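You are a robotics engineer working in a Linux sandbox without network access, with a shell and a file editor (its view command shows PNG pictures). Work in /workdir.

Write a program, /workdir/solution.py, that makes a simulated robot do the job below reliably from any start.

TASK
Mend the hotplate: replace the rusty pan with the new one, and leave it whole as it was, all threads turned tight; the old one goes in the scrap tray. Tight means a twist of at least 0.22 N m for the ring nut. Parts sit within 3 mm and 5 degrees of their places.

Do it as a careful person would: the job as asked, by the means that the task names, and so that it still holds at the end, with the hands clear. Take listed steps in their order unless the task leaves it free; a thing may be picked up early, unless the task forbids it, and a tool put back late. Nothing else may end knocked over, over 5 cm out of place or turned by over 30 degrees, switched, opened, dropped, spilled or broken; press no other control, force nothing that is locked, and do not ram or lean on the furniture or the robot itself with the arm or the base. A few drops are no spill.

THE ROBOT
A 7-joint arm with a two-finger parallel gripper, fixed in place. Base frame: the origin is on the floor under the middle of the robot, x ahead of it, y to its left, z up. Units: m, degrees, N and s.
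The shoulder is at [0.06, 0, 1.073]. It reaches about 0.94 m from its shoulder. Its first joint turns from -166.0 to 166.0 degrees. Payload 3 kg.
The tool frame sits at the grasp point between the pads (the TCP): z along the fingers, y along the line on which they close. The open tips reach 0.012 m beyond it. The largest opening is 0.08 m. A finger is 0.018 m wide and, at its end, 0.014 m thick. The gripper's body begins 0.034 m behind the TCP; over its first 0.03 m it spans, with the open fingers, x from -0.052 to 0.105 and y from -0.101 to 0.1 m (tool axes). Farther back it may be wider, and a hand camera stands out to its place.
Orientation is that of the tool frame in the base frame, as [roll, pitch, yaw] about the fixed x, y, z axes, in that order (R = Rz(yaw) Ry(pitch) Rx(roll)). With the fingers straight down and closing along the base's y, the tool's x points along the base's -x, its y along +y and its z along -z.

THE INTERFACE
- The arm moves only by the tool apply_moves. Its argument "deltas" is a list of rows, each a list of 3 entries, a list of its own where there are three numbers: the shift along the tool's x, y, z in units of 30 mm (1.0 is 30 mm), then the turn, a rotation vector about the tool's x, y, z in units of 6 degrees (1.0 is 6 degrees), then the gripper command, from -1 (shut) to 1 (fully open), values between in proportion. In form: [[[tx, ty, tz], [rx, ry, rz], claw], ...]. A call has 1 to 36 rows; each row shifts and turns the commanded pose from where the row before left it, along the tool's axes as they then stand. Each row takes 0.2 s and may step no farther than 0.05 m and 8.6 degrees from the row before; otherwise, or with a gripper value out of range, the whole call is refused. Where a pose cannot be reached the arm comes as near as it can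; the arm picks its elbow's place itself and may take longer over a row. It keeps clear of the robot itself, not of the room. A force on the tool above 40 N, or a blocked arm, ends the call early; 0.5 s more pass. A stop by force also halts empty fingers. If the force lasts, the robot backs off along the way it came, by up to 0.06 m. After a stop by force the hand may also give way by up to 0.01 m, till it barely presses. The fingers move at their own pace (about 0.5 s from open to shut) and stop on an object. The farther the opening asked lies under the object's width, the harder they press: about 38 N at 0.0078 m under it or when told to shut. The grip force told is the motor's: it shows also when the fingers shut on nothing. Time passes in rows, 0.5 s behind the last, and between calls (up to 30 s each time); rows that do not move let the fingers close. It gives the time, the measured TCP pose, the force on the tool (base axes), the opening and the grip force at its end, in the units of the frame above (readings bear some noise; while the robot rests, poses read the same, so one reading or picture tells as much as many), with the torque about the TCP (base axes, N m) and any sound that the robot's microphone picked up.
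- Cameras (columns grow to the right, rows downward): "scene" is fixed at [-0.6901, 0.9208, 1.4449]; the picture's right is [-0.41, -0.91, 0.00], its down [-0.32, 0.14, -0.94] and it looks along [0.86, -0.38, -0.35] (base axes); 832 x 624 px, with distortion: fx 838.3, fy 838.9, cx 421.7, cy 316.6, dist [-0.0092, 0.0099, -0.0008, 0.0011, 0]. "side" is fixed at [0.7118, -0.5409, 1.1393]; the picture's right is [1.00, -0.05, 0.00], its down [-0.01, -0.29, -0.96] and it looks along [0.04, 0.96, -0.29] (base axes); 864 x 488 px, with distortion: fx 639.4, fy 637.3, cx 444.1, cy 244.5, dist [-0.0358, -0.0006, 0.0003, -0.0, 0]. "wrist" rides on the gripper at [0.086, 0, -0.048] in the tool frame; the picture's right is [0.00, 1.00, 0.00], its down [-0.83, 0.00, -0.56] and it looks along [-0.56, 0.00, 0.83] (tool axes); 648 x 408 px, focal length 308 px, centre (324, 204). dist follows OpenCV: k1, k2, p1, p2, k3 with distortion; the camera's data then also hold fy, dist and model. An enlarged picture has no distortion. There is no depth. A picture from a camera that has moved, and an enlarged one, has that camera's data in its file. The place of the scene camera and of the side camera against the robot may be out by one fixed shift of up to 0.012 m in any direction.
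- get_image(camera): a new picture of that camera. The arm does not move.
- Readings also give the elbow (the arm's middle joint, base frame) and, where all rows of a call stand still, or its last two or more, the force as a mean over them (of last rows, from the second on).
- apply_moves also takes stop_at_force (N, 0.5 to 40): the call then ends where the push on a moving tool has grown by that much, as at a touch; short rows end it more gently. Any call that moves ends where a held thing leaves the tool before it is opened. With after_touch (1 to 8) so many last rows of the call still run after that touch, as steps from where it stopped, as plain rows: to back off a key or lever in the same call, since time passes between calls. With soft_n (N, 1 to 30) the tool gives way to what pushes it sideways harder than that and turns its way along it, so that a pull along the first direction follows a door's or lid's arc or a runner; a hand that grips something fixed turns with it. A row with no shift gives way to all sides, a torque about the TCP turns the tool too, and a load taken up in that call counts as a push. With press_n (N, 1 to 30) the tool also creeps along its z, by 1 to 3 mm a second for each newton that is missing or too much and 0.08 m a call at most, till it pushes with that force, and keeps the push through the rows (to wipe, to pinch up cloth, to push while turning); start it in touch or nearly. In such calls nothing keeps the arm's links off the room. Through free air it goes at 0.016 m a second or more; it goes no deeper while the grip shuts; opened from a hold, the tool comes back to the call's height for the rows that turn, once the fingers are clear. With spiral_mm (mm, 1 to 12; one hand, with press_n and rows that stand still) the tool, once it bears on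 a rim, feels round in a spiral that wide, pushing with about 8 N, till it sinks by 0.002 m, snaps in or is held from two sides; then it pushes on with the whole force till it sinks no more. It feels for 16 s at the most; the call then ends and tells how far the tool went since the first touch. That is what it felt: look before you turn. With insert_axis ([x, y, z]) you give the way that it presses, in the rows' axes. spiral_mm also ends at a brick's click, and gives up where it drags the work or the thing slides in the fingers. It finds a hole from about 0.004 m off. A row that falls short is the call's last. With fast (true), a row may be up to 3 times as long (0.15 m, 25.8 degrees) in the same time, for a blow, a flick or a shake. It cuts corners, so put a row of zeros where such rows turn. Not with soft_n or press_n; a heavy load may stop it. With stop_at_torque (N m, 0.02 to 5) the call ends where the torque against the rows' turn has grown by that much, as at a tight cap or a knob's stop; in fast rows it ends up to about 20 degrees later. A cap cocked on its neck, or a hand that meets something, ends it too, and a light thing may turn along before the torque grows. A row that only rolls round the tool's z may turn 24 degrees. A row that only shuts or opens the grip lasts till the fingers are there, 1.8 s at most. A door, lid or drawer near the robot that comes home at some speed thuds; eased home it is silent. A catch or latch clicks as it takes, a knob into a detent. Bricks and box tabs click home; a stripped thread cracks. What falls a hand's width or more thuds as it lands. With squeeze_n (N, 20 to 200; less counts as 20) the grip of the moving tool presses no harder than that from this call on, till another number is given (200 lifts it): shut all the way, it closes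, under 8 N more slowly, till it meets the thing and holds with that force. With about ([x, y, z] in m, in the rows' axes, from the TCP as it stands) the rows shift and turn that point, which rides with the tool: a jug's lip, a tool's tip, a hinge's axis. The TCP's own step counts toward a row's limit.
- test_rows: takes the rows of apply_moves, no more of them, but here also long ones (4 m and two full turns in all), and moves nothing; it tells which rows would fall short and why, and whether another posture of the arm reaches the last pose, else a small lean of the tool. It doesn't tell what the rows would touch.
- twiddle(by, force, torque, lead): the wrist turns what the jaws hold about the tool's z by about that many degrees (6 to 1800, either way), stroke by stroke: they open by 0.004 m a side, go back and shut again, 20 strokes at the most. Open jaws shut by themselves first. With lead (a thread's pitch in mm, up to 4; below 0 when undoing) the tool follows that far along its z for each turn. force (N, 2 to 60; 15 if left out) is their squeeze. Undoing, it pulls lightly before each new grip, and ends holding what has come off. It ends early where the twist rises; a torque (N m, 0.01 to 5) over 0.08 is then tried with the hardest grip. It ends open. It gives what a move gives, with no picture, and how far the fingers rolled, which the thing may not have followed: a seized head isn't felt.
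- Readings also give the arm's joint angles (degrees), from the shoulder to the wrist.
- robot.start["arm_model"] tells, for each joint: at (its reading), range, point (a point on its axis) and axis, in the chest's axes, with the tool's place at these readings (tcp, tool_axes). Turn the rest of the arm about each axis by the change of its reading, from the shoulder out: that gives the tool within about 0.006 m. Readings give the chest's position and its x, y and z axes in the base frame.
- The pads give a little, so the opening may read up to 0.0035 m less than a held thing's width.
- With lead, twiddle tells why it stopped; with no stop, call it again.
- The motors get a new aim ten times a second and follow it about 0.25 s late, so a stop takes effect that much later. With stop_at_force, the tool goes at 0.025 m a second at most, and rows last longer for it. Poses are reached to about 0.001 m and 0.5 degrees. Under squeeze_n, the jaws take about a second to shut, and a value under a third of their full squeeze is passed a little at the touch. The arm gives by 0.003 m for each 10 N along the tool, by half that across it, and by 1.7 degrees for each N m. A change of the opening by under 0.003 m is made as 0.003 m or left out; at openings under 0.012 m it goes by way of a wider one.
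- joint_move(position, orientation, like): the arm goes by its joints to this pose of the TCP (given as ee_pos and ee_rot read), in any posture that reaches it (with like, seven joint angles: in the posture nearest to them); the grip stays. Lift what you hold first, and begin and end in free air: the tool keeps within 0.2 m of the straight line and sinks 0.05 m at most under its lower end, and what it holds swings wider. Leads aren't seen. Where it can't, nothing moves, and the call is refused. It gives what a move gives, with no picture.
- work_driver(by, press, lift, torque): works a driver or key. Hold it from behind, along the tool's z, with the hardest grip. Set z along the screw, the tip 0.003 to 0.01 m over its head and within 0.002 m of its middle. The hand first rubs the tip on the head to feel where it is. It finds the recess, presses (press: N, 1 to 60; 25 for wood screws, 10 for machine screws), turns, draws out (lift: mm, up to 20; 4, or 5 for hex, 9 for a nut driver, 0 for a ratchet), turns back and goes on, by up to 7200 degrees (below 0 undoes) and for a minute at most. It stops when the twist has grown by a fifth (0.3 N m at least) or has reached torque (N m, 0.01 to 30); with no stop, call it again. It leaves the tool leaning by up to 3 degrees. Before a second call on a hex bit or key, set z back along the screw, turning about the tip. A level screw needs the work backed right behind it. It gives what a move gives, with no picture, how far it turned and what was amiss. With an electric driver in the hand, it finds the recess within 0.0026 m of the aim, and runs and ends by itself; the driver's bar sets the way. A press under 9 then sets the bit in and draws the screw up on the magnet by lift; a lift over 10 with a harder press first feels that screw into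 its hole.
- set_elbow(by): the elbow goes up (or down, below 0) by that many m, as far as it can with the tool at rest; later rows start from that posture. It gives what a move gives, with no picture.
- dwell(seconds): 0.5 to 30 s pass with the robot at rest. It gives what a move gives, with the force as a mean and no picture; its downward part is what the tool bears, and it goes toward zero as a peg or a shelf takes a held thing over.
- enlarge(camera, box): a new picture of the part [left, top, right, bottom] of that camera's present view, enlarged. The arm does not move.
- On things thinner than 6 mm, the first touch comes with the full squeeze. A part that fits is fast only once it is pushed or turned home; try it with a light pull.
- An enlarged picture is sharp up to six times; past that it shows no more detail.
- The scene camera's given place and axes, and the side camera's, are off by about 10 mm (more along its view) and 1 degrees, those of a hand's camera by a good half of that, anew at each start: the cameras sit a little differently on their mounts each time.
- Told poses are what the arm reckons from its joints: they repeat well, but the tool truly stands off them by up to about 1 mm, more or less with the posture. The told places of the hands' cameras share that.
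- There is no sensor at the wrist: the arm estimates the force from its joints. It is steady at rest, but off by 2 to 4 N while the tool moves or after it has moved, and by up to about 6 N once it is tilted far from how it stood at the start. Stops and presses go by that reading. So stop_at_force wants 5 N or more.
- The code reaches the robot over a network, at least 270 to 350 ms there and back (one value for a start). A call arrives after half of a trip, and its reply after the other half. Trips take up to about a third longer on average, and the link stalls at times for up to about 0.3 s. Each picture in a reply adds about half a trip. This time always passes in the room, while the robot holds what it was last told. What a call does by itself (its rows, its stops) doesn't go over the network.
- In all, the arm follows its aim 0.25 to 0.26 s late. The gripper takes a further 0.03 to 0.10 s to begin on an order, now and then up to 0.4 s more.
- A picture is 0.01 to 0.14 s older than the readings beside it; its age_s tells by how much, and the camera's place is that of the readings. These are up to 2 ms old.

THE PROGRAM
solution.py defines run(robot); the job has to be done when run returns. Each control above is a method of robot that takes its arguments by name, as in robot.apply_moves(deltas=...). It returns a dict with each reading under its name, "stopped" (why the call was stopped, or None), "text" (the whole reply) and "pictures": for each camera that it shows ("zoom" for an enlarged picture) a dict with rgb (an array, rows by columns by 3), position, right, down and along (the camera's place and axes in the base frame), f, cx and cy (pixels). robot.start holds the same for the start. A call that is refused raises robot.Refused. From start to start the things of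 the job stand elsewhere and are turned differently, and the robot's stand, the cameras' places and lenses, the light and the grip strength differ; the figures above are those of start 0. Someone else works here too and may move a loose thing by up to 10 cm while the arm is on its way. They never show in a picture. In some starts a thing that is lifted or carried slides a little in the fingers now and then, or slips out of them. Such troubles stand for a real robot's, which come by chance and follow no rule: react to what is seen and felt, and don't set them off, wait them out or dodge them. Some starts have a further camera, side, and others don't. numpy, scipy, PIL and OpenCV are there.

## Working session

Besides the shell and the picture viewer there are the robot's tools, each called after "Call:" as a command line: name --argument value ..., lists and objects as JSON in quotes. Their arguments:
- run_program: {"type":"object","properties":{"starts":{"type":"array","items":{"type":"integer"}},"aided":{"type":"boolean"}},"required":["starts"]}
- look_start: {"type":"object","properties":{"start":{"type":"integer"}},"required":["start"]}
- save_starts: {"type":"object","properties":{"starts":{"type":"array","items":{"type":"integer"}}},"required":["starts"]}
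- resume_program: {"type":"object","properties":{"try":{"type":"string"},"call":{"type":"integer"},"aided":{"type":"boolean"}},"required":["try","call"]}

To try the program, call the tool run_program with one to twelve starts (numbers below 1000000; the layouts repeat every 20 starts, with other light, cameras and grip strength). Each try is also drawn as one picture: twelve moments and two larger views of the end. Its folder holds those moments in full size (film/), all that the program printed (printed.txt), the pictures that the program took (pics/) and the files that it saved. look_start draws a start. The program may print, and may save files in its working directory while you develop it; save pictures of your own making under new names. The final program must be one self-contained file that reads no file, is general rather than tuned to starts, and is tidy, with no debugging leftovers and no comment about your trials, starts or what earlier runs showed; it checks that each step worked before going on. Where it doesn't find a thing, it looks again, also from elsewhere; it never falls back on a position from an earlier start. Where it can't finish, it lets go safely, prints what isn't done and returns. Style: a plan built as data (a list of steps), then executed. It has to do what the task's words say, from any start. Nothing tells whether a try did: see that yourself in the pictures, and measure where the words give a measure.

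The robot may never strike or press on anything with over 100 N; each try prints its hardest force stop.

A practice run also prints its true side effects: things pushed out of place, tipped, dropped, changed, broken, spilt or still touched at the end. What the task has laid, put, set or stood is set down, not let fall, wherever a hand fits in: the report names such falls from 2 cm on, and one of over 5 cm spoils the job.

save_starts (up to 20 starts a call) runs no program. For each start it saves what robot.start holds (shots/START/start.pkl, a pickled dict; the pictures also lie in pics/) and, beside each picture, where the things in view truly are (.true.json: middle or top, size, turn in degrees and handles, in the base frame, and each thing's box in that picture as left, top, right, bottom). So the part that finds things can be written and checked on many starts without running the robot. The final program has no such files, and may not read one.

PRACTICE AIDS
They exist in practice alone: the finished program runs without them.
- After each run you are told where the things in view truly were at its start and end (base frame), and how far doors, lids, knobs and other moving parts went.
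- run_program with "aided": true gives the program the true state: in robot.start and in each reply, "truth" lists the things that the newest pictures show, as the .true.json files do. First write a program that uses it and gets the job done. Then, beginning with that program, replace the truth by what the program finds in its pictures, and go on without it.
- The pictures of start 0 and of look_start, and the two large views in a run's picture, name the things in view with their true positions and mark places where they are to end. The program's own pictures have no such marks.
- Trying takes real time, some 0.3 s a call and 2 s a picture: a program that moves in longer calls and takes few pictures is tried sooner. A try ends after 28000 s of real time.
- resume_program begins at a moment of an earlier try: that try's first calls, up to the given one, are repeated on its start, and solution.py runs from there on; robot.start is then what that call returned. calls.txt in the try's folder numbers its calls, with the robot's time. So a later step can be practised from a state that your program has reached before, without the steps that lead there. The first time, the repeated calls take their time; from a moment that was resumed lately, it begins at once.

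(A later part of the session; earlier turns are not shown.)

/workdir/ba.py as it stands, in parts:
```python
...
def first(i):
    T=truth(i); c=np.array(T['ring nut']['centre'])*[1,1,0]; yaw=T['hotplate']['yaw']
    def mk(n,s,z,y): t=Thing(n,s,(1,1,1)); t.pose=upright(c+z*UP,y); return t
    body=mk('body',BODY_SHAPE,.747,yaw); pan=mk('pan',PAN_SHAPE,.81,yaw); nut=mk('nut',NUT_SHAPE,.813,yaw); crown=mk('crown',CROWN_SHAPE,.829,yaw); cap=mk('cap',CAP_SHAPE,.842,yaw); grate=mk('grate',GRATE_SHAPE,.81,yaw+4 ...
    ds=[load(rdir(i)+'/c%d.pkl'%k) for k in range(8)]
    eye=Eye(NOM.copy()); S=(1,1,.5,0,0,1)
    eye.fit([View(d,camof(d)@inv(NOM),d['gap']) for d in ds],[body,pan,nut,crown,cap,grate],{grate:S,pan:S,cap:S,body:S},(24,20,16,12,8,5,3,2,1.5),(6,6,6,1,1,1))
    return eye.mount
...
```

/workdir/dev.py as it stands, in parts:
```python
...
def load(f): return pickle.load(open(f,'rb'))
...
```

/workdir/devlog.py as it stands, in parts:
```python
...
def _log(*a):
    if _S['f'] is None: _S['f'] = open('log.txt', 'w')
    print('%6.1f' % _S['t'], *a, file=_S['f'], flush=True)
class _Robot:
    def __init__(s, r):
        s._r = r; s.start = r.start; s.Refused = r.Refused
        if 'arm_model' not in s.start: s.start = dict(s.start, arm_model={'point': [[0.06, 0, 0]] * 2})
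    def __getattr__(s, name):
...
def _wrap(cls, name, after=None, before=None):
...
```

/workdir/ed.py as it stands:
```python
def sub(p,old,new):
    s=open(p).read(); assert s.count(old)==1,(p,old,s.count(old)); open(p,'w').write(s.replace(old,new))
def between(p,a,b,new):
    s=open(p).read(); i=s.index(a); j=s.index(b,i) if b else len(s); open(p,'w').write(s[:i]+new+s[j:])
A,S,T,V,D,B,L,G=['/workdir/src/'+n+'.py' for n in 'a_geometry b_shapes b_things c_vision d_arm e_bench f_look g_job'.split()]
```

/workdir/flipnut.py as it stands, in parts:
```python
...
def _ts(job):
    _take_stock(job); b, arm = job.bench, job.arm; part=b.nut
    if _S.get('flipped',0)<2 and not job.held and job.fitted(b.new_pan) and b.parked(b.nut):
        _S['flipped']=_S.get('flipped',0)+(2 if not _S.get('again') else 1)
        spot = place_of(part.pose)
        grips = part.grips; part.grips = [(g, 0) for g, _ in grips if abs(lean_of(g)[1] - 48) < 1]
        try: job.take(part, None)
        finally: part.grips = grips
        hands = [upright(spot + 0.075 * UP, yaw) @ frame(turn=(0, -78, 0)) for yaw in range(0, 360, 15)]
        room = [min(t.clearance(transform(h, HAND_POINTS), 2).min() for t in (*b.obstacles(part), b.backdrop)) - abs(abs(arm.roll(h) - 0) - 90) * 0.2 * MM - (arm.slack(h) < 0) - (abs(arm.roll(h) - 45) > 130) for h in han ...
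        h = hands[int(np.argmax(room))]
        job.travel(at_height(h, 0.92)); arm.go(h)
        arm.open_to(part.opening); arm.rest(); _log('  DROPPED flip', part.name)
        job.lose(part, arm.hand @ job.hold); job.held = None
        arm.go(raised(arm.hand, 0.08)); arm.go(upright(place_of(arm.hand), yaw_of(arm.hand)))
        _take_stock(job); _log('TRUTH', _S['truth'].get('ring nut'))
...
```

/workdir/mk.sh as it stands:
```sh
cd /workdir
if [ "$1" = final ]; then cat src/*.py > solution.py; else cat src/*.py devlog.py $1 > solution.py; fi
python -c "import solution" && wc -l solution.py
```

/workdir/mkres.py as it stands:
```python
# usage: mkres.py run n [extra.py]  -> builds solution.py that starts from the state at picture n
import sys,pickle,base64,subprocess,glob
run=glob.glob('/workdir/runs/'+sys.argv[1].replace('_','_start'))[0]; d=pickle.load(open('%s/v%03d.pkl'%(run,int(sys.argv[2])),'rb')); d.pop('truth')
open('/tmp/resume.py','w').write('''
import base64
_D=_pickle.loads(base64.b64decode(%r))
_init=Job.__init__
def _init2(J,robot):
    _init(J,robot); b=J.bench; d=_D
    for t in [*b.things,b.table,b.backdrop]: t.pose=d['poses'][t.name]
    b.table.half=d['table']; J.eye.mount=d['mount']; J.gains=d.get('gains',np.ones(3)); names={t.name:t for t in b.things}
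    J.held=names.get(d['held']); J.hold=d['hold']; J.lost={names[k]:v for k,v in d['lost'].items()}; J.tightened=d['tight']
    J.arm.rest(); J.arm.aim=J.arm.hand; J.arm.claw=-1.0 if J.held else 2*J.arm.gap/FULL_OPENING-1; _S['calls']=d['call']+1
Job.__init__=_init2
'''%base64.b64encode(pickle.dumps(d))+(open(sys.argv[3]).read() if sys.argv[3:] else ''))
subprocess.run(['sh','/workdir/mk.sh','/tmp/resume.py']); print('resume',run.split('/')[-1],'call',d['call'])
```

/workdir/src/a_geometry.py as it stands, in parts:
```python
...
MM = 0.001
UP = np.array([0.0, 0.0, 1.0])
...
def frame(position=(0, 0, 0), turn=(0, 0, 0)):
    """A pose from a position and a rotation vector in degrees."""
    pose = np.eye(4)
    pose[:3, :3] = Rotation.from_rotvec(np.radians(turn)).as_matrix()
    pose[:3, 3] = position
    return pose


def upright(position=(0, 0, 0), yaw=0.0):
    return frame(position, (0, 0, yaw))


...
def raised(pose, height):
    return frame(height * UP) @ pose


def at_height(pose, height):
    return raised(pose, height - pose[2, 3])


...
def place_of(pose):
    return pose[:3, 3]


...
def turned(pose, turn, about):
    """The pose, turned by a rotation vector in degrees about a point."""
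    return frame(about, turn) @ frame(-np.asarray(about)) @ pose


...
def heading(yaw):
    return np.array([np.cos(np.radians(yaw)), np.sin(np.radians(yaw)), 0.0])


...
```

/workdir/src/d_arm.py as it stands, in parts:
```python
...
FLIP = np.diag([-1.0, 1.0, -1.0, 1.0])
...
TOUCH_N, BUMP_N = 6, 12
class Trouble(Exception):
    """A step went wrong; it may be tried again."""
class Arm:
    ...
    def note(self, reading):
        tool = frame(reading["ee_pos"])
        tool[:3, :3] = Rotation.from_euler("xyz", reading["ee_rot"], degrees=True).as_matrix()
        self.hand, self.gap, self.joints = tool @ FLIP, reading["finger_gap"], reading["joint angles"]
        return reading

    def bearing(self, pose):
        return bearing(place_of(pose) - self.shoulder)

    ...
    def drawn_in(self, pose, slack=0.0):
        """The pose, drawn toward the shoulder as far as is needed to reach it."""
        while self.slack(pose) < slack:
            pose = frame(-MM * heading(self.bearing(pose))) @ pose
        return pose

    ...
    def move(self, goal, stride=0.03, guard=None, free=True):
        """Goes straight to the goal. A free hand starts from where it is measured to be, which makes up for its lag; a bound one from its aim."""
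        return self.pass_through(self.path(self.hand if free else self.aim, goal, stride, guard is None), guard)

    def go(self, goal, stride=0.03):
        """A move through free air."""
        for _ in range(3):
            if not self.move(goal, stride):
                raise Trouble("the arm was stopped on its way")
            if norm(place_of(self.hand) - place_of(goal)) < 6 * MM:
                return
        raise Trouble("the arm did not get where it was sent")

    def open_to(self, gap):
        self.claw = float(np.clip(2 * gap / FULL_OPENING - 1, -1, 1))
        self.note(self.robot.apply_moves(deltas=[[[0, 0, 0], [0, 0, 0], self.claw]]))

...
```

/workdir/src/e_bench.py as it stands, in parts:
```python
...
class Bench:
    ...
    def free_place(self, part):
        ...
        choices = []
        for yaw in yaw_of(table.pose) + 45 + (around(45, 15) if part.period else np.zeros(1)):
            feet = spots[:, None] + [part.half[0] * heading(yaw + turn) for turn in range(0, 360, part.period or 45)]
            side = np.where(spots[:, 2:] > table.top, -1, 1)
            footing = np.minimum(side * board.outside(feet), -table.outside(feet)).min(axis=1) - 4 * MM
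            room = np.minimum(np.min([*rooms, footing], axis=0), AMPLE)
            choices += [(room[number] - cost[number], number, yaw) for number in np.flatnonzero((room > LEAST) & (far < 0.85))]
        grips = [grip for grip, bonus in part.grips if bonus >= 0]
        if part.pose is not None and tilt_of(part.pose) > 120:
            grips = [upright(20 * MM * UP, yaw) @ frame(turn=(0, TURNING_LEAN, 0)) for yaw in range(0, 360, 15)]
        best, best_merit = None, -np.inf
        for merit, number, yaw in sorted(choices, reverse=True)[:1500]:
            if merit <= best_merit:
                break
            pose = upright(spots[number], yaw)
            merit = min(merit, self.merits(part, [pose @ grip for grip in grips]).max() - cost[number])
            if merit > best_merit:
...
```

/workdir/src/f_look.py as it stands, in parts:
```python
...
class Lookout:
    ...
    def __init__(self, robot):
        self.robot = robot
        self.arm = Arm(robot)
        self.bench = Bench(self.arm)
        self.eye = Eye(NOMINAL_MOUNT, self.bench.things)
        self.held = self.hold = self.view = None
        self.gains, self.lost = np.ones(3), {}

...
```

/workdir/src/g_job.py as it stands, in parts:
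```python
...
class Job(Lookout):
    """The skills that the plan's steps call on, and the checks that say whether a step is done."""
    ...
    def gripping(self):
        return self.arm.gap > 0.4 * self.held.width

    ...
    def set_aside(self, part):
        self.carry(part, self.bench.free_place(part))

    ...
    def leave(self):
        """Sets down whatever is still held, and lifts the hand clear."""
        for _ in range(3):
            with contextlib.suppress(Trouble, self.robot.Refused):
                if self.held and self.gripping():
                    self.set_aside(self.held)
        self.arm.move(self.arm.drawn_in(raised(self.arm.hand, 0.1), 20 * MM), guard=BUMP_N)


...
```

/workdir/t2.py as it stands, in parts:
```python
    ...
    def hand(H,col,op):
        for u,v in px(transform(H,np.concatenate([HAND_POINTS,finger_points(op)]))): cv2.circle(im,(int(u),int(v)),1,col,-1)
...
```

Call:
run_program --starts '[355,356]' --aided true

```text
start 355: the program ran to its end; ended at 871 s after 384 calls; force stops 0; side effects: none; picture: runs/052_start355/film.png
truly, at the start (base frame, m): hotplate middle [0.584, 0.411, 0.793], turned -44.0 degrees; new pan middle [0.68, 0.24, 0.756], turned -44.0 degrees; flame crown middle [0.585, 0.412, 0.839], turned -44.0 degrees; burner cap middle [0.585, 0.412, 0.85], turned -44.0 degrees; pot grate middle [0.585, 0.412, 0.844], turned -44.0 degrees; ring nut middle [0.585, 0.412, 0.821], turned -44.0 degrees; rusty pan middle [0.585, 0.412, 0.819], turned -44.0 degrees; scrap tray top [0.376, 0.523, 0.751], turned -44.0 degrees
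truly, at the end (base frame, m): hotplate middle [0.584, 0.411, 0.793], turned -44.0 degrees; new pan middle [0.585, 0.411, 0.819], turned -31.0 degrees; flame crown middle [0.585, 0.412, 0.839], turned -44.0 degrees; burner cap middle [0.585, 0.412, 0.85], turned -44.0 degrees; pot grate middle [0.585, 0.411, 0.844], turned -45.0 degrees; ring nut middle [0.585, 0.411, 0.821], turned 162.0 degrees; rusty pan middle [0.376, 0.525, 0.76], turned -88.0 degrees; scrap tray top [0.376, 0.523, 0.751], turned -44.0 degrees
Trouble: the hand has no room to take the ring nut.
The hotplate is mended.

start 356: the program ran to its end; ended at 973 s after 422 calls; force stops 0; side effects: none; picture: runs/052_start356/film.png
truly, at the start (base frame, m): hotplate middle [0.66, 0.322, 0.793], turned -43.0 degrees; new pan middle [0.782, 0.133, 0.756], turned -57.0 degrees; flame crown middle [0.661, 0.323, 0.839], turned -43.0 degrees; burner cap middle [0.661, 0.323, 0.85], turned -43.0 degrees; pot grate middle [0.661, 0.323, 0.844], turned -43.0 degrees; ring nut middle [0.661, 0.323, 0.821], turned -43.0 degrees; rusty pan middle [0.661, 0.323, 0.819], turned -43.0 degrees; scrap tray top [0.472, 0.428, 0.751], turned -46.0 degrees; scrap tray middle [0.472, 0.428, 0.759], turned -46.0 degrees; maple pastry board middle [0.631, 0.276, 0.741], turned -46.0 degrees
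truly, at the end (base frame, m): hotplate middle [0.658, 0.321, 0.793], turned -42.0 degrees; new pan middle [0.659, 0.322, 0.819], turned -28.0 degrees; flame crown middle [0.659, 0.322, 0.839], turned -43.0 degrees; burner cap middle [0.659, 0.321, 0.85], turned -43.0 degrees; pot grate middle [0.658, 0.322, 0.844], turned -43.0 degrees; ring nut middle [0.659, 0.321, 0.821], turned -20.0 degrees; rusty pan middle [0.471, 0.428, 0.76], turned -76.0 degrees; scrap tray top [0.471, 0.428, 0.751], turned -45.0 degrees
Trouble: the pot grate was not carried all the way.
Trouble: the hand has no room to take the ring nut.
The hotplate is mended.
```

```bash
cd /workdir; sed -i 's/part.grips = \[(g, 0) for g, _ in grips if abs(lean_of(g)\[1\] - 48) < 1\]/part.grips = [(upright(17*MM*UP, y) @ frame(turn=(0, 48, 0)), 0) for y in range(0, 360, 15)]/' flipnut.py; sed -i 's/if part.pose is not None and tilt_of(part.pose) > 120:/if part.pose is not None and tilt_of(part.pose) > FAR_OVER:/' src/e_bench.py; ./mk.sh flipnut.py; python odd.py 052
```

```text
1629 solution.py
== 052_start355
 552.6 TROUBLE in close_in the hand has no room to take the ring nut
== 052_start356
 137.7 stop[63] apply_moves stopped in row 16: the held thing left the tool; the [ 0.8 -1.1 0.7] gap 0.0
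 137.7 TROUBLE in line_up the pot grate was not carried all the way
 139.1 v18 LOSE pot grate
 158.3 slanted 0.89 at [561.3 413.5 819.9] tilt 27.5 ERR [ 0.3 -0.5 -0.1]
 158.3 v21 examine pot grate True flat 0.53 at [561.3 413.5 819.9] tilt 27.5 ERR [ 0.3 -0.5 -0.1] cpu 18
 188.3 slanted 0.92 at [561.1 413.5 820. ] tilt 27.5 ERR [ 0.1 -0.5 -0. ]
 325.4 v35 follow ring nut score 0.87 shown 0.78 at [658.7 321.2 825.5] tilt 0.0 ERR [-2.3 -1.8 4.5]
 651.3 TROUBLE in close_in the hand has no room to take the ring nut
```

Call:
run_program --starts '[357,358]' --aided true

```text
start 357: the program ran to its end; ended at 941 s after 406 calls; force stops 0; side effects: none; picture: runs/053_start357/film.png
truly, at the start (base frame, m): hotplate middle [0.695, 0.394, 0.793], turned -44.0 degrees; new pan middle [0.79, 0.193, 0.756], turned -77.0 degrees; flame crown middle [0.696, 0.395, 0.839], turned -44.0 degrees; burner cap middle [0.696, 0.395, 0.85], turned -44.0 degrees; pot grate middle [0.696, 0.395, 0.844], turned -44.0 degrees; ring nut middle [0.696, 0.395, 0.821], turned -44.0 degrees; rusty pan middle [0.696, 0.395, 0.819], turned -44.0 degrees; scrap tray top [0.506, 0.515, 0.751], turned -43.0 degrees
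truly, at the end (base frame, m): hotplate middle [0.696, 0.393, 0.793], turned -44.0 degrees; new pan middle [0.696, 0.395, 0.819], turned -16.0 degrees; flame crown middle [0.697, 0.394, 0.839], turned -44.0 degrees; burner cap middle [0.696, 0.394, 0.85], turned -43.0 degrees; pot grate middle [0.696, 0.394, 0.844], turned -44.0 degrees; ring nut middle [0.696, 0.394, 0.821], turned 114.0 degrees; rusty pan middle [0.504, 0.516, 0.76], turned 1.0 degrees; scrap tray top [0.506, 0.515, 0.751], turned -43.0 degrees
Trouble: the arm did not get where it was sent.
The hotplate is mended.

start 358: the program ran to its end; ended at 726 s after 351 calls; force stops 0; side effects: hob nut is still touched; picture: runs/053_start358/film.png
truly, at the start (base frame, m): hotplate middle [0.652, 0.402, 0.793], turned -45.0 degrees; new pan middle [0.743, 0.229, 0.756], turned -48.0 degrees; flame crown middle [0.653, 0.403, 0.839], turned -45.0 degrees; burner cap middle [0.653, 0.403, 0.85], turned -45.0 degrees; pot grate middle [0.653, 0.403, 0.844], turned -45.0 degrees; ring nut middle [0.653, 0.403, 0.821], turned -45.0 degrees; rusty pan middle [0.653, 0.403, 0.819], turned -45.0 degrees; scrap tray top [0.459, 0.532, 0.751], turned -48.0 degrees
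truly, at the end (base frame, m): hotplate middle [0.65, 0.402, 0.793], turned -45.0 degrees; new pan middle [0.651, 0.404, 0.819], turned -22.0 degrees; flame crown middle [0.633, 0.185, 0.757], turned 45.0 degrees; burner cap middle [0.69, 0.138, 0.755], turned -45.0 degrees; pot grate middle [0.284, 0.691, 0.769], turned 45.0 degrees; ring nut middle [0.549, 0.33, 0.856], turned 126.0 degrees; rusty pan middle [0.458, 0.532, 0.76], turned 2.0 degrees; scrap tray top [0.459, 0.532, 0.751], turned -47.0 degrees; maple pastry board middle [0.615, 0.376, 0.741], turned -48.0 degrees; scrap tray middle [0.459, 0.532, 0.759], turned -47.0 degrees; green cutting board middle [0.704, 0.407, 0.59], turned -45.0 degrees
Trouble: the burner cap slipped out.
Trouble: the arm did not get where it was sent.
Trouble: the arm did not get where it was sent.
Trouble: the arm did not get where it was sent.
Trouble: the arm did not get where it was sent.
Trouble: the arm did not get where it was sent.
Trouble: the arm did not get where it was sent.
Trouble: the arm did not get where it was sent.
Trouble: the arm did not get where it was sent.
Not done: put the ring nut on its thread; tighten the ring nut; fit the flame crown; fit the burner cap; fit the pot grate.
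```

```bash
cd /workdir; for s in 357 358; do echo == $s; awk '$1>480' runs/053_start$s/log.txt | grep -v glance | cut -c1-170 | head -34; done
```

```text
== 357
 481.8   v36 follow hotplate score 0.88 shown 0.78 at [695.8 394.8 778.2] tilt 0.0 ERR [ -0.2   0.8 -14.8]
 481.8   v36 follow rusty pan score 0.87 shown 0.86 at [696.3 394.6 818.1] tilt 0.0 ERR [ 0.3 -0.4 -0.9]
 486.9   gripped at tilt 31 roll 10 off [0.3 0.5 0.3]
 490.5   taken gap 2.2 force 31.9
 499.7   v37 held rusty pan None score 0.91 shown 0.84 at [500.6 514.8 833.6] tilt 17.8 ERR [-0.4 -0.2  0.6] changed [ 0.3 -1.2  1.7] 2.6
 499.7   v37 follow scrap tray score 0.97 shown 0.59 at [505.3 514.5 759.3] tilt 0.0 ERR [-0.7 -0.5  0.3]
 506.0   v38 held rusty pan None score 0.90 shown 0.85 at [502.9 513.5 825.2] tilt 12.1 ERR [-0.1 -0.5  0.2] changed [0.  0.1 0.2] 1.6
 506.0   v38 follow scrap tray score 0.96 shown 0.60 at [505.3 514.4 759.1] tilt 0.0 ERR [-0.7 -0.6  0.1]
 516.1   v39 held rusty pan None score 0.92 shown 0.84 at [504.8 520.  831.1] tilt 19.6 ERR [-0.2  0.  -0.9] changed [ 0.1 -0.1 -0.5] 3.2
 516.1   v39 follow scrap tray score 0.96 shown 0.53 at [505.2 515.3 758.8] tilt 0.0 ERR [-0.8  0.3 -0.2]
 526.2   v40 held rusty pan None score 0.90 shown 0.84 at [502.6 514.9 824.7] tilt 12.0 ERR [-0.4 -0.1 -0.3] changed [-0.1  0.1  0. ] 1.6
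 526.2   v40 follow scrap tray score 0.97 shown 0.58 at [505.4 514.5 759.1] tilt 0.0 ERR [-0.6 -0.5  0.1]
 526.2   lined up tilt 22 roll 38 droop 22.2
 535.3   let go, off [-1.6  0.8  0.3]
 541.2   v41 follow scrap tray score 0.97 shown 0.85 at [505.4 514.9 759.2] tilt 0.0 ERR [-0.6 -0.1  0.2]
 541.2   v41 follow rusty pan score 0.86 shown 1.00 at [503.  515.7 760.2] tilt 0.0 ERR [-1.  -0.3  0.2]
 548.9 STEP[252] fit new pan
 557.5   v43 follow new pan score 0.90 shown 1.00 at [790.6 192.2 756.4] tilt 0.0 ERR [-0.4 -0.8  0.4]
 562.3   gripped at tilt 31 roll -40 off [ 0.3 -0.5 -0.2]
 565.8   taken gap 2.8 force 32.9
 574.8   v44 held new pan None score 0.89 shown 0.86 at [694.4 392.8 886.6] tilt 3.1 ERR [ 0.4 -0.2  0.6] changed [-2.   1.2  1.8] 2.7
 574.8   v44 follow hotplate score 0.88 shown 0.56 at [696.7 394.7 778.5] tilt 0.0 ERR [  0.7   0.7 -14.5]
 574.8   lined up tilt 34 roll 3 droop 0.0
 583.1   let go, off [-0.1  0.4 -0. ]
 588.7   v45 follow hotplate score 0.91 shown 0.71 at [696.8 394.6 778.8] tilt 0.0 ERR [  0.8   0.6 -14.2]
 588.7   v45 follow new pan score 0.85 shown 0.92 at [696.4 395.  819.5] tilt 0.0 ERR [ 0.4 -0.   0.5]
 608.4   v47 follow ring nut score 0.94 shown 1.00 at [438.6 422.6 754.8] tilt 0.0 ERR [-0.4 -0.4 -0.2]
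 613.3   gripped at tilt 48 roll 133 off [-0.3 -0.1 -0.3]
 616.9   taken gap 37.4 force 33.1
 633.2 STEP[293] fit ring nut
 647.7   v48 held ring nut None score 0.95 shown 0.58 at [695.9 395.1 885.1] tilt 0.6 ERR [-0.1 -0.9  1.1] changed [-1.  -0.2  0.5] 0.7
 647.7   v48 follow hotplate score 0.96 shown 0.54 at [696.7 393.8 778.8] tilt 0.0 ERR [  0.7  -0.2 -14.2]
 647.7   lined up tilt 49 roll -91 droop 0.0
 654.7   let go, off [-0.1 -0.2  1. ]
== 358
 483.6   v36 follow ring nut score 0.94 shown 1.00 at [445.3 378.9 754.9] tilt 0.0 ERR [ 0.3 -0.1 -0.1]
 490.8 STEP[218] scrap rusty pan
 500.6   v38 follow hotplate score 0.87 shown 0.76 at [650.9 402.8 778.4] tilt 0.0 ERR [  0.9   0.8 -14.6]
 500.6   v38 follow rusty pan score 0.89 shown 0.92 at [651.1 402.6 818.6] tilt 0.0 ERR [ 0.1 -0.4 -0.4]
 505.6   gripped at tilt 31 roll 7 off [-0.6 -0.2  0.2]
 509.0   taken gap 2.3 force 28.9
 518.2   v39 held rusty pan None score 0.91 shown 0.85 at [454.2 533.1 832.7] tilt 17.6 ERR [ 0.2  0.1 -0.3] changed [ 1.1 -1.3  1.4] 2.7
 518.2   v39 follow scrap tray score 0.98 shown 0.56 at [458.1 531.  758.9] tilt 0.0 ERR [-0.9 -1.  -0.1]
 524.9   v40 held rusty pan None score 0.93 shown 0.84 at [456.3 531.4 825.1] tilt 11.9 ERR [ 0.3 -0.6  0.1] changed [-0.   0.1 -0. ] 2.8
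 524.9   v40 follow scrap tray score 0.96 shown 0.57 at [458.3 531.3 759.2] tilt 0.0 ERR [-0.7 -0.7  0.2]
 524.9   lined up tilt 22 roll 34 droop 22.2
 534.2   let go, off [ 0.4 -0.1  0.5]
 539.9   v41 follow scrap tray score 0.97 shown 0.81 at [458.7 531.4 759.4] tilt 0.0 ERR [-0.3 -0.6  0.4]
 539.9   v41 follow rusty pan score 0.88 shown 1.00 at [458.4 531.2 760.4] tilt 0.0 ERR [ 0.4 -0.8  0.4]
 547.6 STEP[248] fit new pan
 555.2   v43 follow new pan score 0.87 shown 1.00 at [742.2 229.  756.3] tilt 0.0 ERR [-0.8 -0.   0.3]
 560.1   gripped at tilt 22 roll 2 off [ 0.   0.5 -0.4]
 563.8   taken gap 2.9 force 28.8
 573.2   v44 held new pan None score 0.87 shown 0.85 at [653.  403.7 886.4] tilt 3.0 ERR [-0.  -0.3  0.4] changed [1.5 1.  1.6] 3.0
 573.2   v44 follow hotplate score 0.88 shown 0.55 at [650.8 403.1 778.3] tilt 0.0 ERR [  0.8   1.1 -14.7]
 580.2   v45 held new pan None score 0.91 shown 0.86 at [651.  403.6 883.8] tilt 0.6 ERR [ 0.  -0.4 -0.2] changed [-0.1 -0.2 -0.1] 1.6
 580.2   v45 follow hotplate score 0.87 shown 0.62 at [650.9 403.  778.4] tilt 0.0 ERR [  0.9   1.  -14.6]
 580.2   lined up tilt 34 roll 14 droop 0.0
 588.8   let go, off [0.2 0.6 0.4]
 594.6   v46 follow hotplate score 0.93 shown 0.76 at [650.7 403.4 778.2] tilt 0.0 ERR [  0.7   1.4 -14.8]
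 594.6   v46 follow new pan score 0.89 shown 0.91 at [650.6 403.5 819. ] tilt 0.0 ERR [-0.4 -0.5 -0. ]
 615.1   v48 follow ring nut score 0.92 shown 1.00 at [445.3 378.9 754.8] tilt 0.0 ERR [ 0.3 -0.1 -0.2]
 620.0   gripped at tilt 48 roll 136 off [ 0.5 -0.1 -0.7]
 624.3   taken gap 36.5 force 29.7
 644.5 STEP[294] fit ring nut
 652.9 TROUBLE in line_up the arm did not get where it was sent
 654.3 STEP[300] fit ring nut
 661.4 TROUBLE in line_up the arm did not get where it was sent
 662.8 STEP[306] fit ring nut
```

View /workdir/runs/053_start358/film.png

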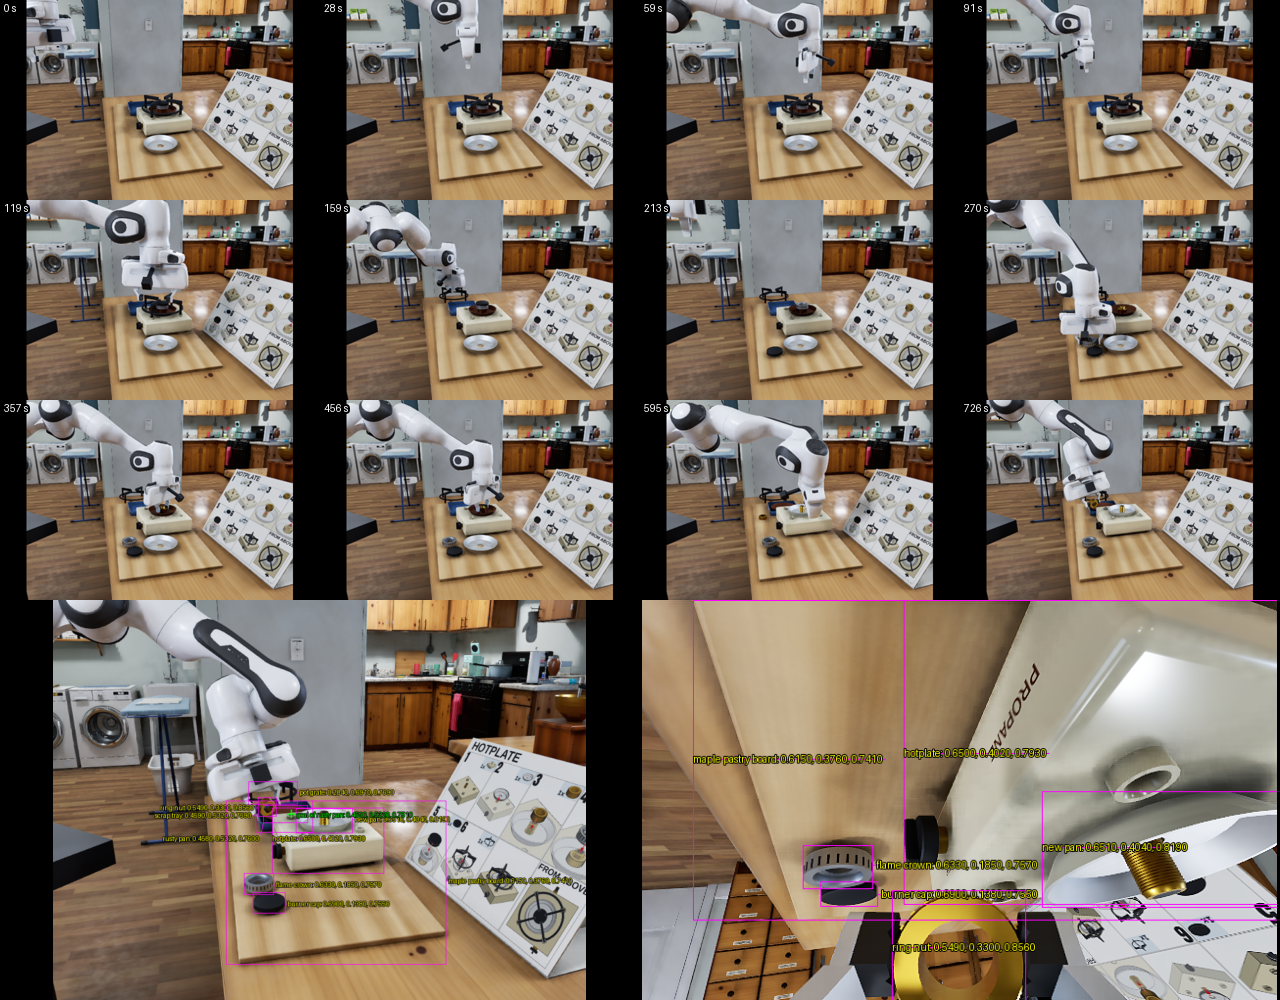

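```bash
cd /workdir; awk '$1>620' runs/053_start358/log.txt | cut -c1-150| head -30; sed -n 286,302p runs/053_start358/calls.txt; python - <<'E'
import pickle,numpy as np
np.set_printoptions(precision=3,suppress=True)
for i in (0,7,12,18):
    d=pickle.load(open('/workdir/shots/%d/start.pkl'%i,'rb')); print(d['joint angles'],d['ee_pos'],d['ee_rot'])
print(d['arm_model'])
E
cat > solution.py <<'E'
def run(robot):
    print(robot.start["text"])
E
```

```text
 624.3   taken gap 36.5 force 29.7
 644.5 STEP[294] fit ring nut
 652.9 TROUBLE in line_up the arm did not get where it was sent
 654.3 STEP[300] fit ring nut
 661.4 TROUBLE in line_up the arm did not get where it was sent
 662.8 STEP[306] fit ring nut
 669.9 TROUBLE in line_up the arm did not get where it was sent
 671.2 STEP[312] fit ring nut
 678.0 TROUBLE in line_up the arm did not get where it was sent
 679.4 STEP[318] fit ring nut
 685.8 TROUBLE in line_up the arm did not get where it was sent
 687.2 STEP[324] fit ring nut
 693.5 TROUBLE in line_up the arm did not get where it was sent
 694.8 STEP[330] fit ring nut
 701.1 TROUBLE in line_up the arm did not get where it was sent
 701.1 STEP[335] set_aside ring nut
 708.6 TROUBLE in line_up the arm did not get where it was sent
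 708.6 STEP[340] set_aside ring nut
 716.4 TROUBLE in line_up the arm did not get where it was sent
 716.4 STEP[345] set_aside ring nut
 724.0 TROUBLE in line_up the arm did not get where it was sent
 725.3 END cpu 43 pictures 48
286 621.8 s apply_moves
287 624.3 s apply_moves
288 625.5 s apply_moves
289 633.5 s apply_moves
290 639.8 s apply_moves
291 641.0 s apply_moves
292 642.0 s apply_moves
293 643.1 s apply_moves
294 644.5 s dwell
295 645.6 s apply_moves
296 648.1 s apply_moves
297 649.8 s apply_moves
298 651.5 s apply_moves
299 652.9 s apply_moves
300 654.3 s dwell
301 655.4 s apply_moves
302 656.9 s apply_moves
[27.9, -26.7, 0.3, 142.4, 0.1, 64.3, 27.9] [0.4136, 0.1895, 1.093] [180.0, 0.0, -179.8]
[-12.0, -27.3, -1.2, 146.3, -0.6, 61.0, -12.7] [0.4419, -0.0902, 1.0703] [-180.0, 0.0, 180.0]
[51.9, -8.5, 0.2, 135.7, 0.0, 52.8, 52.1] [0.3542, 0.3778, 1.0241] [180.0, 0.0, -180.0]
[59.1, -14.4, 0.1, 126.8, 0.0, 67.6, 59.2] [0.3038, 0.4087, 1.123] [180.0, 0.0, -180.0]
{'at': [59.1, -14.41, 0.09, 126.77, 0.03, 67.6, 59.17], 'range': [[-164.0, 164.0], [-99.0, 99.0], [-164.0, 164.0], [6.0, 174.0], [-164.0, 164.0], [-33.0, 179.0], [-209.0, 119.0]], 'point': [[0.06, 0.0, 0.0], [0.06, 0.0, 0.0], [0.0196, -0.0675, 0.3061], [0.0606, 0.0012, 0.3266], [0.2586, 0.3331, 0.2567], [0.2586, 0.3331, 0.2567], [0.3037, 0.4087, 0.1498]], 'axis': [[0.0, 0.0, 1.0], [-0.858, 0.5136, 0.0], [-0.1278, -0.2135, 0.9686], [-0.8588, 0.5123, -0.0004], [0.4739, 0.7941, -0.3806], [-0.8587, 0.5125, 0.0001], [0.0002, 0.0004, -1.0]], 'slides': [False, False, False, False, False, False, False], 'tcp': [0.3037, 0.4087, 0.0498], 'tool_axes': [[-1.0, 0.0001, -0.0002], [0.0001, 1.0, 0.0004], [0.0002, 0.0004, -1.0]]}
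```

Call:
resume_program --try "053_start358" --call 299 --aided true

```text
start 358: the program ran to its end; ended at 653 s after 0 calls; force stops 0; side effects: hob nut is still touched; picture: runs/054_start358/film.png
truly, at the start (base frame, m): hotplate middle [0.652, 0.402, 0.793], turned -45.0 degrees; new pan middle [0.743, 0.229, 0.756], turned -48.0 degrees; flame crown middle [0.653, 0.403, 0.839], turned -45.0 degrees; burner cap middle [0.653, 0.403, 0.85], turned -45.0 degrees; pot grate middle [0.653, 0.403, 0.844], turned -45.0 degrees; ring nut middle [0.653, 0.403, 0.821], turned -45.0 degrees; rusty pan middle [0.653, 0.403, 0.819], turned -45.0 degrees; scrap tray top [0.459, 0.532, 0.751], turned -48.0 degrees
truly, at the end (base frame, m): hotplate middle [0.65, 0.402, 0.793], turned -45.0 degrees; new pan middle [0.651, 0.404, 0.819], turned -22.0 degrees; flame crown middle [0.633, 0.185, 0.757], turned 45.0 degrees; burner cap middle [0.69, 0.138, 0.755], turned -45.0 degrees; pot grate middle [0.284, 0.691, 0.769], turned 45.0 degrees; ring nut middle [0.501, 0.366, 0.856], turned 26.0 degrees; rusty pan middle [0.458, 0.532, 0.76], turned 2.0 degrees; scrap tray top [0.459, 0.532, 0.751], turned -47.0 degrees; maple pastry board middle [0.615, 0.376, 0.741], turned -48.0 degrees; scrap tray middle [0.459, 0.532, 0.759], turned -47.0 degrees; green cutting board middle [0.704, 0.407, 0.59], turned -45.0 degrees
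time_s: 652.9
ee_pos: [0.4936, 0.3684, 0.855]
ee_rot: [176.1, 44.5, 156.4]
ft_force: [1.5, 0.5, 1.3]
moment: [-0.03, 0.15, 0.01]
finger_gap: 0.0365
finger_force: 29.0
joint angles: [-88.4, -55.9, 135.8, 95.4, 163.2, -32.7, -79.1]
elbow: [0.1091, 0.296, 1.2011]
out of reach, approached as far as the arm can: row 3 (row 3: joint 5, 6 at its end (1 is at the shoulder); short by 0.003 m and 2.0 degrees)
joints allow a turn about the tool's z of: [190.0, -130.0]
chest position: [-0.0001, -0.0001, 1.0731]
chest axes: [[1.0, 0.0, 0.0], [0.0, 1.0, 0.0], [0.0, 0.0, 1.0]]
```

```bash
cd /workdir; export OMP_NUM_THREADS=1 OPENBLAS_NUM_THREADS=1
python - <<'E'
from ed import *
sub(D,"""                return
        raise Trouble("the arm did not get where it was sent")
""","""                return
        self.straighten()
        raise Trouble("the arm did not get where it was sent")

    def straighten(self):
        \"\"\"Lifts the hand and goes by the joints into a posture like the first, since some of them may be at their ends.\"\"\"
        self.move(self.drawn_in(at_height(self.hand, self.shoulder[2]), 20 * MM), guard=BUMP_N)
        if self.hand[2, 3] > self.shoulder[2] - 0.1:
            ahead = self.bearing(self.hand)
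            tool = upright(self.shoulder + 0.45 * heading(ahead), ahead) @ FLIP
            angles = Rotation.from_matrix(tool[:3, :3]).as_euler("xyz", degrees=True)
            like = [ahead, *self.robot.start["joint angles"][1:6], 0]
            self.note(self.robot.joint_move(position=list(place_of(tool)), orientation=list(angles), like=like))
            self.aim = self.hand
""")
sub(G,'''        """Sets down whatever is still held, and lifts the hand clear."""
        for _ in range(3):
            with contextlib.suppress(Trouble, self.robot.Refused):
                if self.held and self.gripping():
                    self.set_aside(self.held)
        self.arm.move(self.arm.drawn_in(raised(self.arm.hand, 0.1), 20 * MM), guard=BUMP_N)
''','''        """Sets down whatever is still held, on a free spot or else on what is right under it, and lifts the hand clear."""
        arm = self.arm
        for _ in range(3):
            with contextlib.suppress(Trouble, self.robot.Refused):
                if self.held and self.gripping():
                    self.set_aside(self.held)
        if self.held and self.gripping():
            arm.move(at_height(arm.hand, self.bench.table.top), guard=TOUCH_N)
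            arm.open_to(self.held.opening)
        arm.move(arm.drawn_in(raised(arm.hand, 0.1), 20 * MM), guard=BUMP_N)
''')
E
cat > /tmp/x.py <<'E'
_init3=Job.__init__
def _init4(J,robot):
    _init3(J,robot); b=J.bench; J.held=b.nut; J.hold=inv(upright(17*MM*UP, 0) @ frame(turn=(0, 48, 0))); b.nut.pose=None; J.arm.claw=-1.0
    robot.start['joint angles']=[27.9, -26.7, 0.3, 142.4, 0.1, 64.3, 27.9]
Job.__init__=_init4
_wrap(Arm,'straighten',lambda self,r:_log('STRAIGHTENED',self.joints,place_of(self.hand)/MM))
E
python mkres.py 053_358 48 /tmp/x.py
```

```text
1642 solution.py
resume 053_start358 call 283
```

Call:
resume_program --try "053_start358" --call 299 --aided true

```text
start 358: the program ran to its end; ended at 770 s after 78 calls; force stops 0; side effects: none; picture: runs/055_start358/film.png
truly, at the start (base frame, m): hotplate middle [0.652, 0.402, 0.793], turned -45.0 degrees; new pan middle [0.743, 0.229, 0.756], turned -48.0 degrees; flame crown middle [0.653, 0.403, 0.839], turned -45.0 degrees; burner cap middle [0.653, 0.403, 0.85], turned -45.0 degrees; pot grate middle [0.653, 0.403, 0.844], turned -45.0 degrees; ring nut middle [0.653, 0.403, 0.821], turned -45.0 degrees; rusty pan middle [0.653, 0.403, 0.819], turned -45.0 degrees; scrap tray top [0.459, 0.532, 0.751], turned -48.0 degrees
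truly, at the end (base frame, m): hotplate middle [0.651, 0.403, 0.793], turned -45.0 degrees; new pan middle [0.651, 0.404, 0.819], turned -22.0 degrees; flame crown middle [0.633, 0.185, 0.757], turned 45.0 degrees; burner cap middle [0.69, 0.138, 0.755], turned -45.0 degrees; pot grate middle [0.284, 0.691, 0.769], turned 45.0 degrees; ring nut middle [0.543, 0.322, 0.766], turned 66.0 degrees; rusty pan middle [0.459, 0.532, 0.76], turned 2.0 degrees; scrap tray top [0.459, 0.532, 0.751], turned -48.0 degrees; maple pastry board middle [0.615, 0.376, 0.741], turned -48.0 degrees; scrap tray middle [0.459, 0.532, 0.759], turned -48.0 degrees; green cutting board middle [0.704, 0.407, 0.59], turned -45.0 degrees
Trouble: the arm did not get where it was sent.
Trouble: the arm did not get where it was sent.
Trouble: the arm did not get where it was sent.
Trouble: the arm did not get where it was sent.
Trouble: the arm did not get where it was sent.
Trouble: the arm did not get where it was sent.
Trouble: the arm did not get where it was sent.
Trouble: the arm did not get where it was sent.
Not done: put the ring nut on its thread; tighten the ring nut; fit the flame crown; fit the burner cap; fit the pot grate.
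```

```bash
cd /workdir; cut -c1-200 runs/055_start358/log.txt | head -30; tail -80 runs/055_start358/calls.txt | head -20
```

```text
 655.8 STEP[285] fit ring nut
 664.5 STRAIGHTENED [-95.9, -48.4, 141.3, 95.4, 163.8, -32.9, -85.6] [503.9 364.7 872.2]
 664.5 TROUBLE in line_up the arm did not get where it was sent
 665.9 STEP[292] fit ring nut
 674.2 STRAIGHTENED [-105.0, -42.9, 148.9, 95.1, 164.2, -32.6, -90.3] [513.  360.1 879.1]
 674.2 TROUBLE in line_up the arm did not get where it was sent
 675.6 STEP[299] fit ring nut
 683.8 STRAIGHTENED [-116.6, -38.6, 159.1, 94.5, 164.8, -32.6, -94.8] [522.  356.  883.4]
 683.8 TROUBLE in line_up the arm did not get where it was sent
 685.2 STEP[306] fit ring nut
 692.7 STRAIGHTENED [-120.7, -36.8, 162.7, 94.8, 164.8, -32.4, -96.1] [525.2 353.5 889.9]
 692.7 TROUBLE in line_up the arm did not get where it was sent
 694.1 STEP[313] fit ring nut
 701.5 STRAIGHTENED [-120.6, -35.8, 162.6, 95.3, 164.9, -32.6, -95.2] [525.  352.4 896.3]
 701.5 TROUBLE in line_up the arm did not get where it was sent
 702.8 STEP[320] fit ring nut
 710.3 STRAIGHTENED [-120.7, -35.6, 162.6, 95.2, 164.8, -33.1, -94.9] [525.5 351.3 899.4]
 710.3 TROUBLE in line_up the arm did not get where it was sent
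 711.7 STEP[327] fit ring nut
 719.2 STRAIGHTENED [-120.8, -35.5, 162.7, 95.5, 164.5, -32.5, -94.1] [525.8 351.3 898.8]
 719.2 TROUBLE in line_up the arm did not get where it was sent
 720.6 STEP[334] fit ring nut
 728.0 STRAIGHTENED [-120.6, -35.7, 162.4, 95.2, 164.6, -32.9, -93.2] [526.4 350.4 899.2]
 728.0 TROUBLE in line_up the arm did not get where it was sent
 728.0 STEP[340] set_aside ring nut
 738.2 STRAIGHTENED [-122.3, -34.4, 163.2, 96.1, 164.2, -32.7, -93.5] [531.4 340.9 904.8]
 738.2 TROUBLE in line_up the arm did not get where it was sent
 738.2 STEP[346] set_aside ring nut
 748.2 STRAIGHTENED [-123.4, -33.9, 163.4, 96.1, 164.1, -33.2, -93.5] [536.6 332.6 909.9]
 748.2 TROUBLE in line_up the arm did not get where it was sent
298 651.5 s apply_moves
299 652.9 s apply_moves
300 654.4 s dwell
301 655.8 s dwell
302 656.9 s apply_moves
303 658.4 s apply_moves
304 659.9 s apply_moves
305 661.5 s apply_moves
306 662.9 s apply_moves
307 664.5 s apply_moves
308 665.9 s dwell
309 667.0 s apply_moves
310 668.4 s apply_moves
311 669.9 s apply_moves
312 671.4 s apply_moves
313 673.0 s apply_moves
314 674.2 s apply_moves
315 675.6 s dwell
316 676.7 s apply_moves
317 678.2 s apply_moves
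```

```bash
cd /workdir; export OMP_NUM_THREADS=1 OPENBLAS_NUM_THREADS=1
python - <<'E'
from ed import *
sub(D,"self.move(self.drawn_in(at_height(self.hand, self.shoulder[2]), 20 * MM), guard=BUMP_N)","self.move(self.drawn_in(at_height(self.hand, self.shoulder[2]), 20 * MM))")
E
python mkres.py 053_358 48 /tmp/x.py
```

```text
1642 solution.py
resume 053_start358 call 283
```

Call:
resume_program --try "053_start358" --call 299 --aided true

```text
start 358: the program ran to its end; ended at 767 s after 78 calls; force stops 0; side effects: none; picture: runs/056_start358/film.png
truly, at the start (base frame, m): hotplate middle [0.652, 0.402, 0.793], turned -45.0 degrees; new pan middle [0.743, 0.229, 0.756], turned -48.0 degrees; flame crown middle [0.653, 0.403, 0.839], turned -45.0 degrees; burner cap middle [0.653, 0.403, 0.85], turned -45.0 degrees; pot grate middle [0.653, 0.403, 0.844], turned -45.0 degrees; ring nut middle [0.653, 0.403, 0.821], turned -45.0 degrees; rusty pan middle [0.653, 0.403, 0.819], turned -45.0 degrees; scrap tray top [0.459, 0.532, 0.751], turned -48.0 degrees
truly, at the end (base frame, m): hotplate middle [0.651, 0.403, 0.793], turned -45.0 degrees; new pan middle [0.651, 0.404, 0.819], turned -22.0 degrees; flame crown middle [0.633, 0.185, 0.757], turned 45.0 degrees; burner cap middle [0.691, 0.138, 0.755], turned -45.0 degrees; pot grate middle [0.284, 0.691, 0.769], turned 45.0 degrees; ring nut middle [0.543, 0.322, 0.766], turned 66.0 degrees; rusty pan middle [0.459, 0.532, 0.76], turned 2.0 degrees; scrap tray top [0.459, 0.532, 0.751], turned -48.0 degrees; maple pastry board middle [0.615, 0.376, 0.741], turned -48.0 degrees; scrap tray middle [0.459, 0.532, 0.759], turned -48.0 degrees; green cutting board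 middle [0.704, 0.407, 0.59], turned -45.0 degrees
Trouble: the arm did not get where it was sent.
Trouble: the arm did not get where it was sent.
Trouble: the arm did not get where it was sent.
Trouble: the arm did not get where it was sent.
Trouble: the arm did not get where it was sent.
Trouble: the arm did not get where it was sent.
Trouble: the arm did not get where it was sent.
Trouble: the arm did not get where it was sent.
Not done: put the ring nut on its thread; tighten the ring nut; fit the flame crown; fit the burner cap; fit the pot grate.
```

```bash
cd /workdir; cut -c1-200 runs/056_start358/log.txt | head -20
```

```text
 655.8 STEP[285] fit ring nut
 664.2 STRAIGHTENED [-95.9, -48.3, 141.2, 95.4, 163.7, -33.0, -85.6] [504.2 364.2 873.5]
 664.2 TROUBLE in line_up the arm did not get where it was sent
 665.5 STEP[292] fit ring nut
 674.0 STRAIGHTENED [-105.1, -42.5, 148.7, 95.2, 164.6, -32.7, -90.7] [513.7 359.3 881.7]
 674.0 TROUBLE in line_up the arm did not get where it was sent
 675.3 STEP[299] fit ring nut
 683.9 STRAIGHTENED [-116.2, -38.7, 158.7, 94.3, 164.7, -33.1, -94.6] [521.6 355.9 885.2]
 683.9 TROUBLE in line_up the arm did not get where it was sent
 685.2 STEP[306] fit ring nut
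 692.8 STRAIGHTENED [-121.1, -36.6, 163.2, 94.6, 164.9, -32.9, -96.3] [525.1 353.6 891.5]
 692.8 TROUBLE in line_up the arm did not get where it was sent
 694.1 STEP[313] fit ring nut
 701.6 STRAIGHTENED [-121.1, -35.3, 163.1, 95.5, 164.9, -32.6, -95.9] [524.6 352.1 898.8]
 701.6 TROUBLE in line_up the arm did not get where it was sent
 702.9 STEP[320] fit ring nut
 710.6 STRAIGHTENED [-121.2, -35.5, 163.1, 95.3, 164.8, -32.8, -95.4] [525.5 351.7 899.1]
 710.6 TROUBLE in line_up the arm did not get where it was sent
 711.9 STEP[327] fit ring nut
 719.5 STRAIGHTENED [-120.9, -35.7, 162.7, 94.8, 164.8, -33.3, -94.4] [525.7 351.6 899.8]
```

```bash
cd /workdir; export OMP_NUM_THREADS=1 OPENBLAS_NUM_THREADS=1
python - <<'E'
from ed import *
between(D,"    def straighten(self):","    def open_to(",'''    def hand_at(self, joints):
        """The hand's pose at these joint angles."""
        pose = self.first_hand
        for change, axis, point in reversed(list(zip(np.subtract(joints, self.model["at"]), self.model["axis"], self.pivots))):
            pose = turned(pose, change * np.array(axis), point)
        return pose

    def take_up(self, joints):
        tool = self.hand_at(joints) @ FLIP
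        angles = Rotation.from_matrix(tool[:3, :3]).as_euler("xyz", degrees=True)
        self.note(self.robot.joint_move(position=list(place_of(tool)), orientation=list(angles), like=list(joints)))
        self.aim = self.hand

    def straighten(self):
        """Frees joints that are at their ends: lifts the hand by one joint at a time, then takes up a posture like the first."""
        low, high = np.transpose(self.model["range"])
        for _ in range(4):
            if self.hand[2, 3] < self.shoulder[2]:
                postures = np.clip(self.joints + 12 * np.vstack([np.eye(7), -np.eye(7)]), low + 3, high - 3)
                self.take_up(max(postures, key=lambda joints: self.hand_at(joints)[2, 3]))
        self.take_up([self.bearing(self.hand), *self.model["at"][1:6], 0])

''')
sub(D,'''        self.robot = robot
        self.shoulder = np.add(robot.start["chest position"], robot.start["arm_model"]["point"][1])
        self.note(robot.start)
        self.aim, self.claw = self.hand, 1.0
''','''        self.robot, self.model = robot, robot.start["arm_model"]
        self.pivots = np.add(robot.start["chest position"], self.model["point"])
        self.note(robot.start)
        self.shoulder, self.first_hand, self.aim, self.claw = self.pivots[1], self.hand, self.hand, 1.0
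''')
s=open('devlog.py').read()
import pickle
d=pickle.load(open('/workdir/shots/18/start.pkl','rb'))
s=s.replace("s.start = dict(s.start, arm_model={'point': [[0.06, 0, 0]] * 2})","s.start = dict(s.start, arm_model=%r, ee_pos=%r, ee_rot=%r)"%(d['arm_model'],list(d['ee_pos']),list(d['ee_rot'])))
open('devlog.py','w').write(s)
E
sed -i "/joint angles/d" /tmp/x.py; echo "_wrap(Arm,'take_up',lambda self,r,j:_log('take up',np.array(j),np.array(self.joints),place_of(self.hand)/MM))" >> /tmp/x.py
python mkres.py 053_358 48 /tmp/x.py
```

```text
1653 solution.py
resume 053_start358 call 283
```

Call:
resume_program --try "053_start358" --call 299 --aided true

```text
start 358: the program ran to its end; ended at 752 s after 78 calls; force stops 0; side effects: none; picture: runs/057_start358/film.png
truly, at the start (base frame, m): hotplate middle [0.652, 0.402, 0.793], turned -45.0 degrees; new pan middle [0.743, 0.229, 0.756], turned -48.0 degrees; flame crown middle [0.653, 0.403, 0.839], turned -45.0 degrees; burner cap middle [0.653, 0.403, 0.85], turned -45.0 degrees; pot grate middle [0.653, 0.403, 0.844], turned -45.0 degrees; ring nut middle [0.653, 0.403, 0.821], turned -45.0 degrees; rusty pan middle [0.653, 0.403, 0.819], turned -45.0 degrees; scrap tray top [0.459, 0.532, 0.751], turned -48.0 degrees
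truly, at the end (base frame, m): hotplate middle [0.65, 0.402, 0.793], turned -45.0 degrees; new pan middle [0.651, 0.404, 0.819], turned -22.0 degrees; flame crown middle [0.633, 0.185, 0.757], turned 45.0 degrees; burner cap middle [0.69, 0.138, 0.755], turned -45.0 degrees; pot grate middle [0.284, 0.691, 0.769], turned 45.0 degrees; ring nut middle [0.545, 0.331, 0.766], turned -117.0 degrees; rusty pan middle [0.458, 0.532, 0.76], turned 2.0 degrees; scrap tray top [0.459, 0.532, 0.751], turned -47.0 degrees; maple pastry board middle [0.615, 0.376, 0.741], turned -48.0 degrees; scrap tray middle [0.459, 0.532, 0.759], turned -47.0 degrees; green cutting board middle [0.704, 0.407, 0.59], turned -45.0 degrees
Trouble: it found no way there; nothing moved.
Trouble: it found no way there; nothing moved.
Trouble: it found no way there; nothing moved.
Trouble: it found no way there; nothing moved.
Trouble: it found no way there; nothing moved.
Trouble: it found no way there; nothing moved.
Trouble: it found no way there; nothing moved.
Trouble: it found no way there; nothing moved.
Not done: put the ring nut on its thread; tighten the ring nut; fit the flame crown; fit the burner cap; fit the pot grate.
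```

```bash
cd /workdir; cut -c1-200 runs/057_start358/log.txt | head -20
```

```text
 655.8 STEP[285] fit ring nut
 662.9 REFUSED joint_move it found no way there; nothing moved
 664.7 STEP[291] fit ring nut
 671.8 REFUSED joint_move it found no way there; nothing moved
 673.5 STEP[297] fit ring nut
 680.4 REFUSED joint_move it found no way there; nothing moved
 682.3 STEP[303] fit ring nut
 688.9 REFUSED joint_move it found no way there; nothing moved
 690.7 STEP[309] fit ring nut
 696.9 REFUSED joint_move it found no way there; nothing moved
 698.7 STEP[315] fit ring nut
 705.0 REFUSED joint_move it found no way there; nothing moved
 706.8 STEP[321] fit ring nut
 712.9 REFUSED joint_move it found no way there; nothing moved
 714.7 STEP[327] fit ring nut
 720.9 REFUSED joint_move it found no way there; nothing moved
 720.9 STEP[332] set_aside ring nut
 729.1 REFUSED joint_move it found no way there; nothing moved
 729.1 STEP[337] set_aside ring nut
 737.4 REFUSED joint_move it found no way there; nothing moved
```

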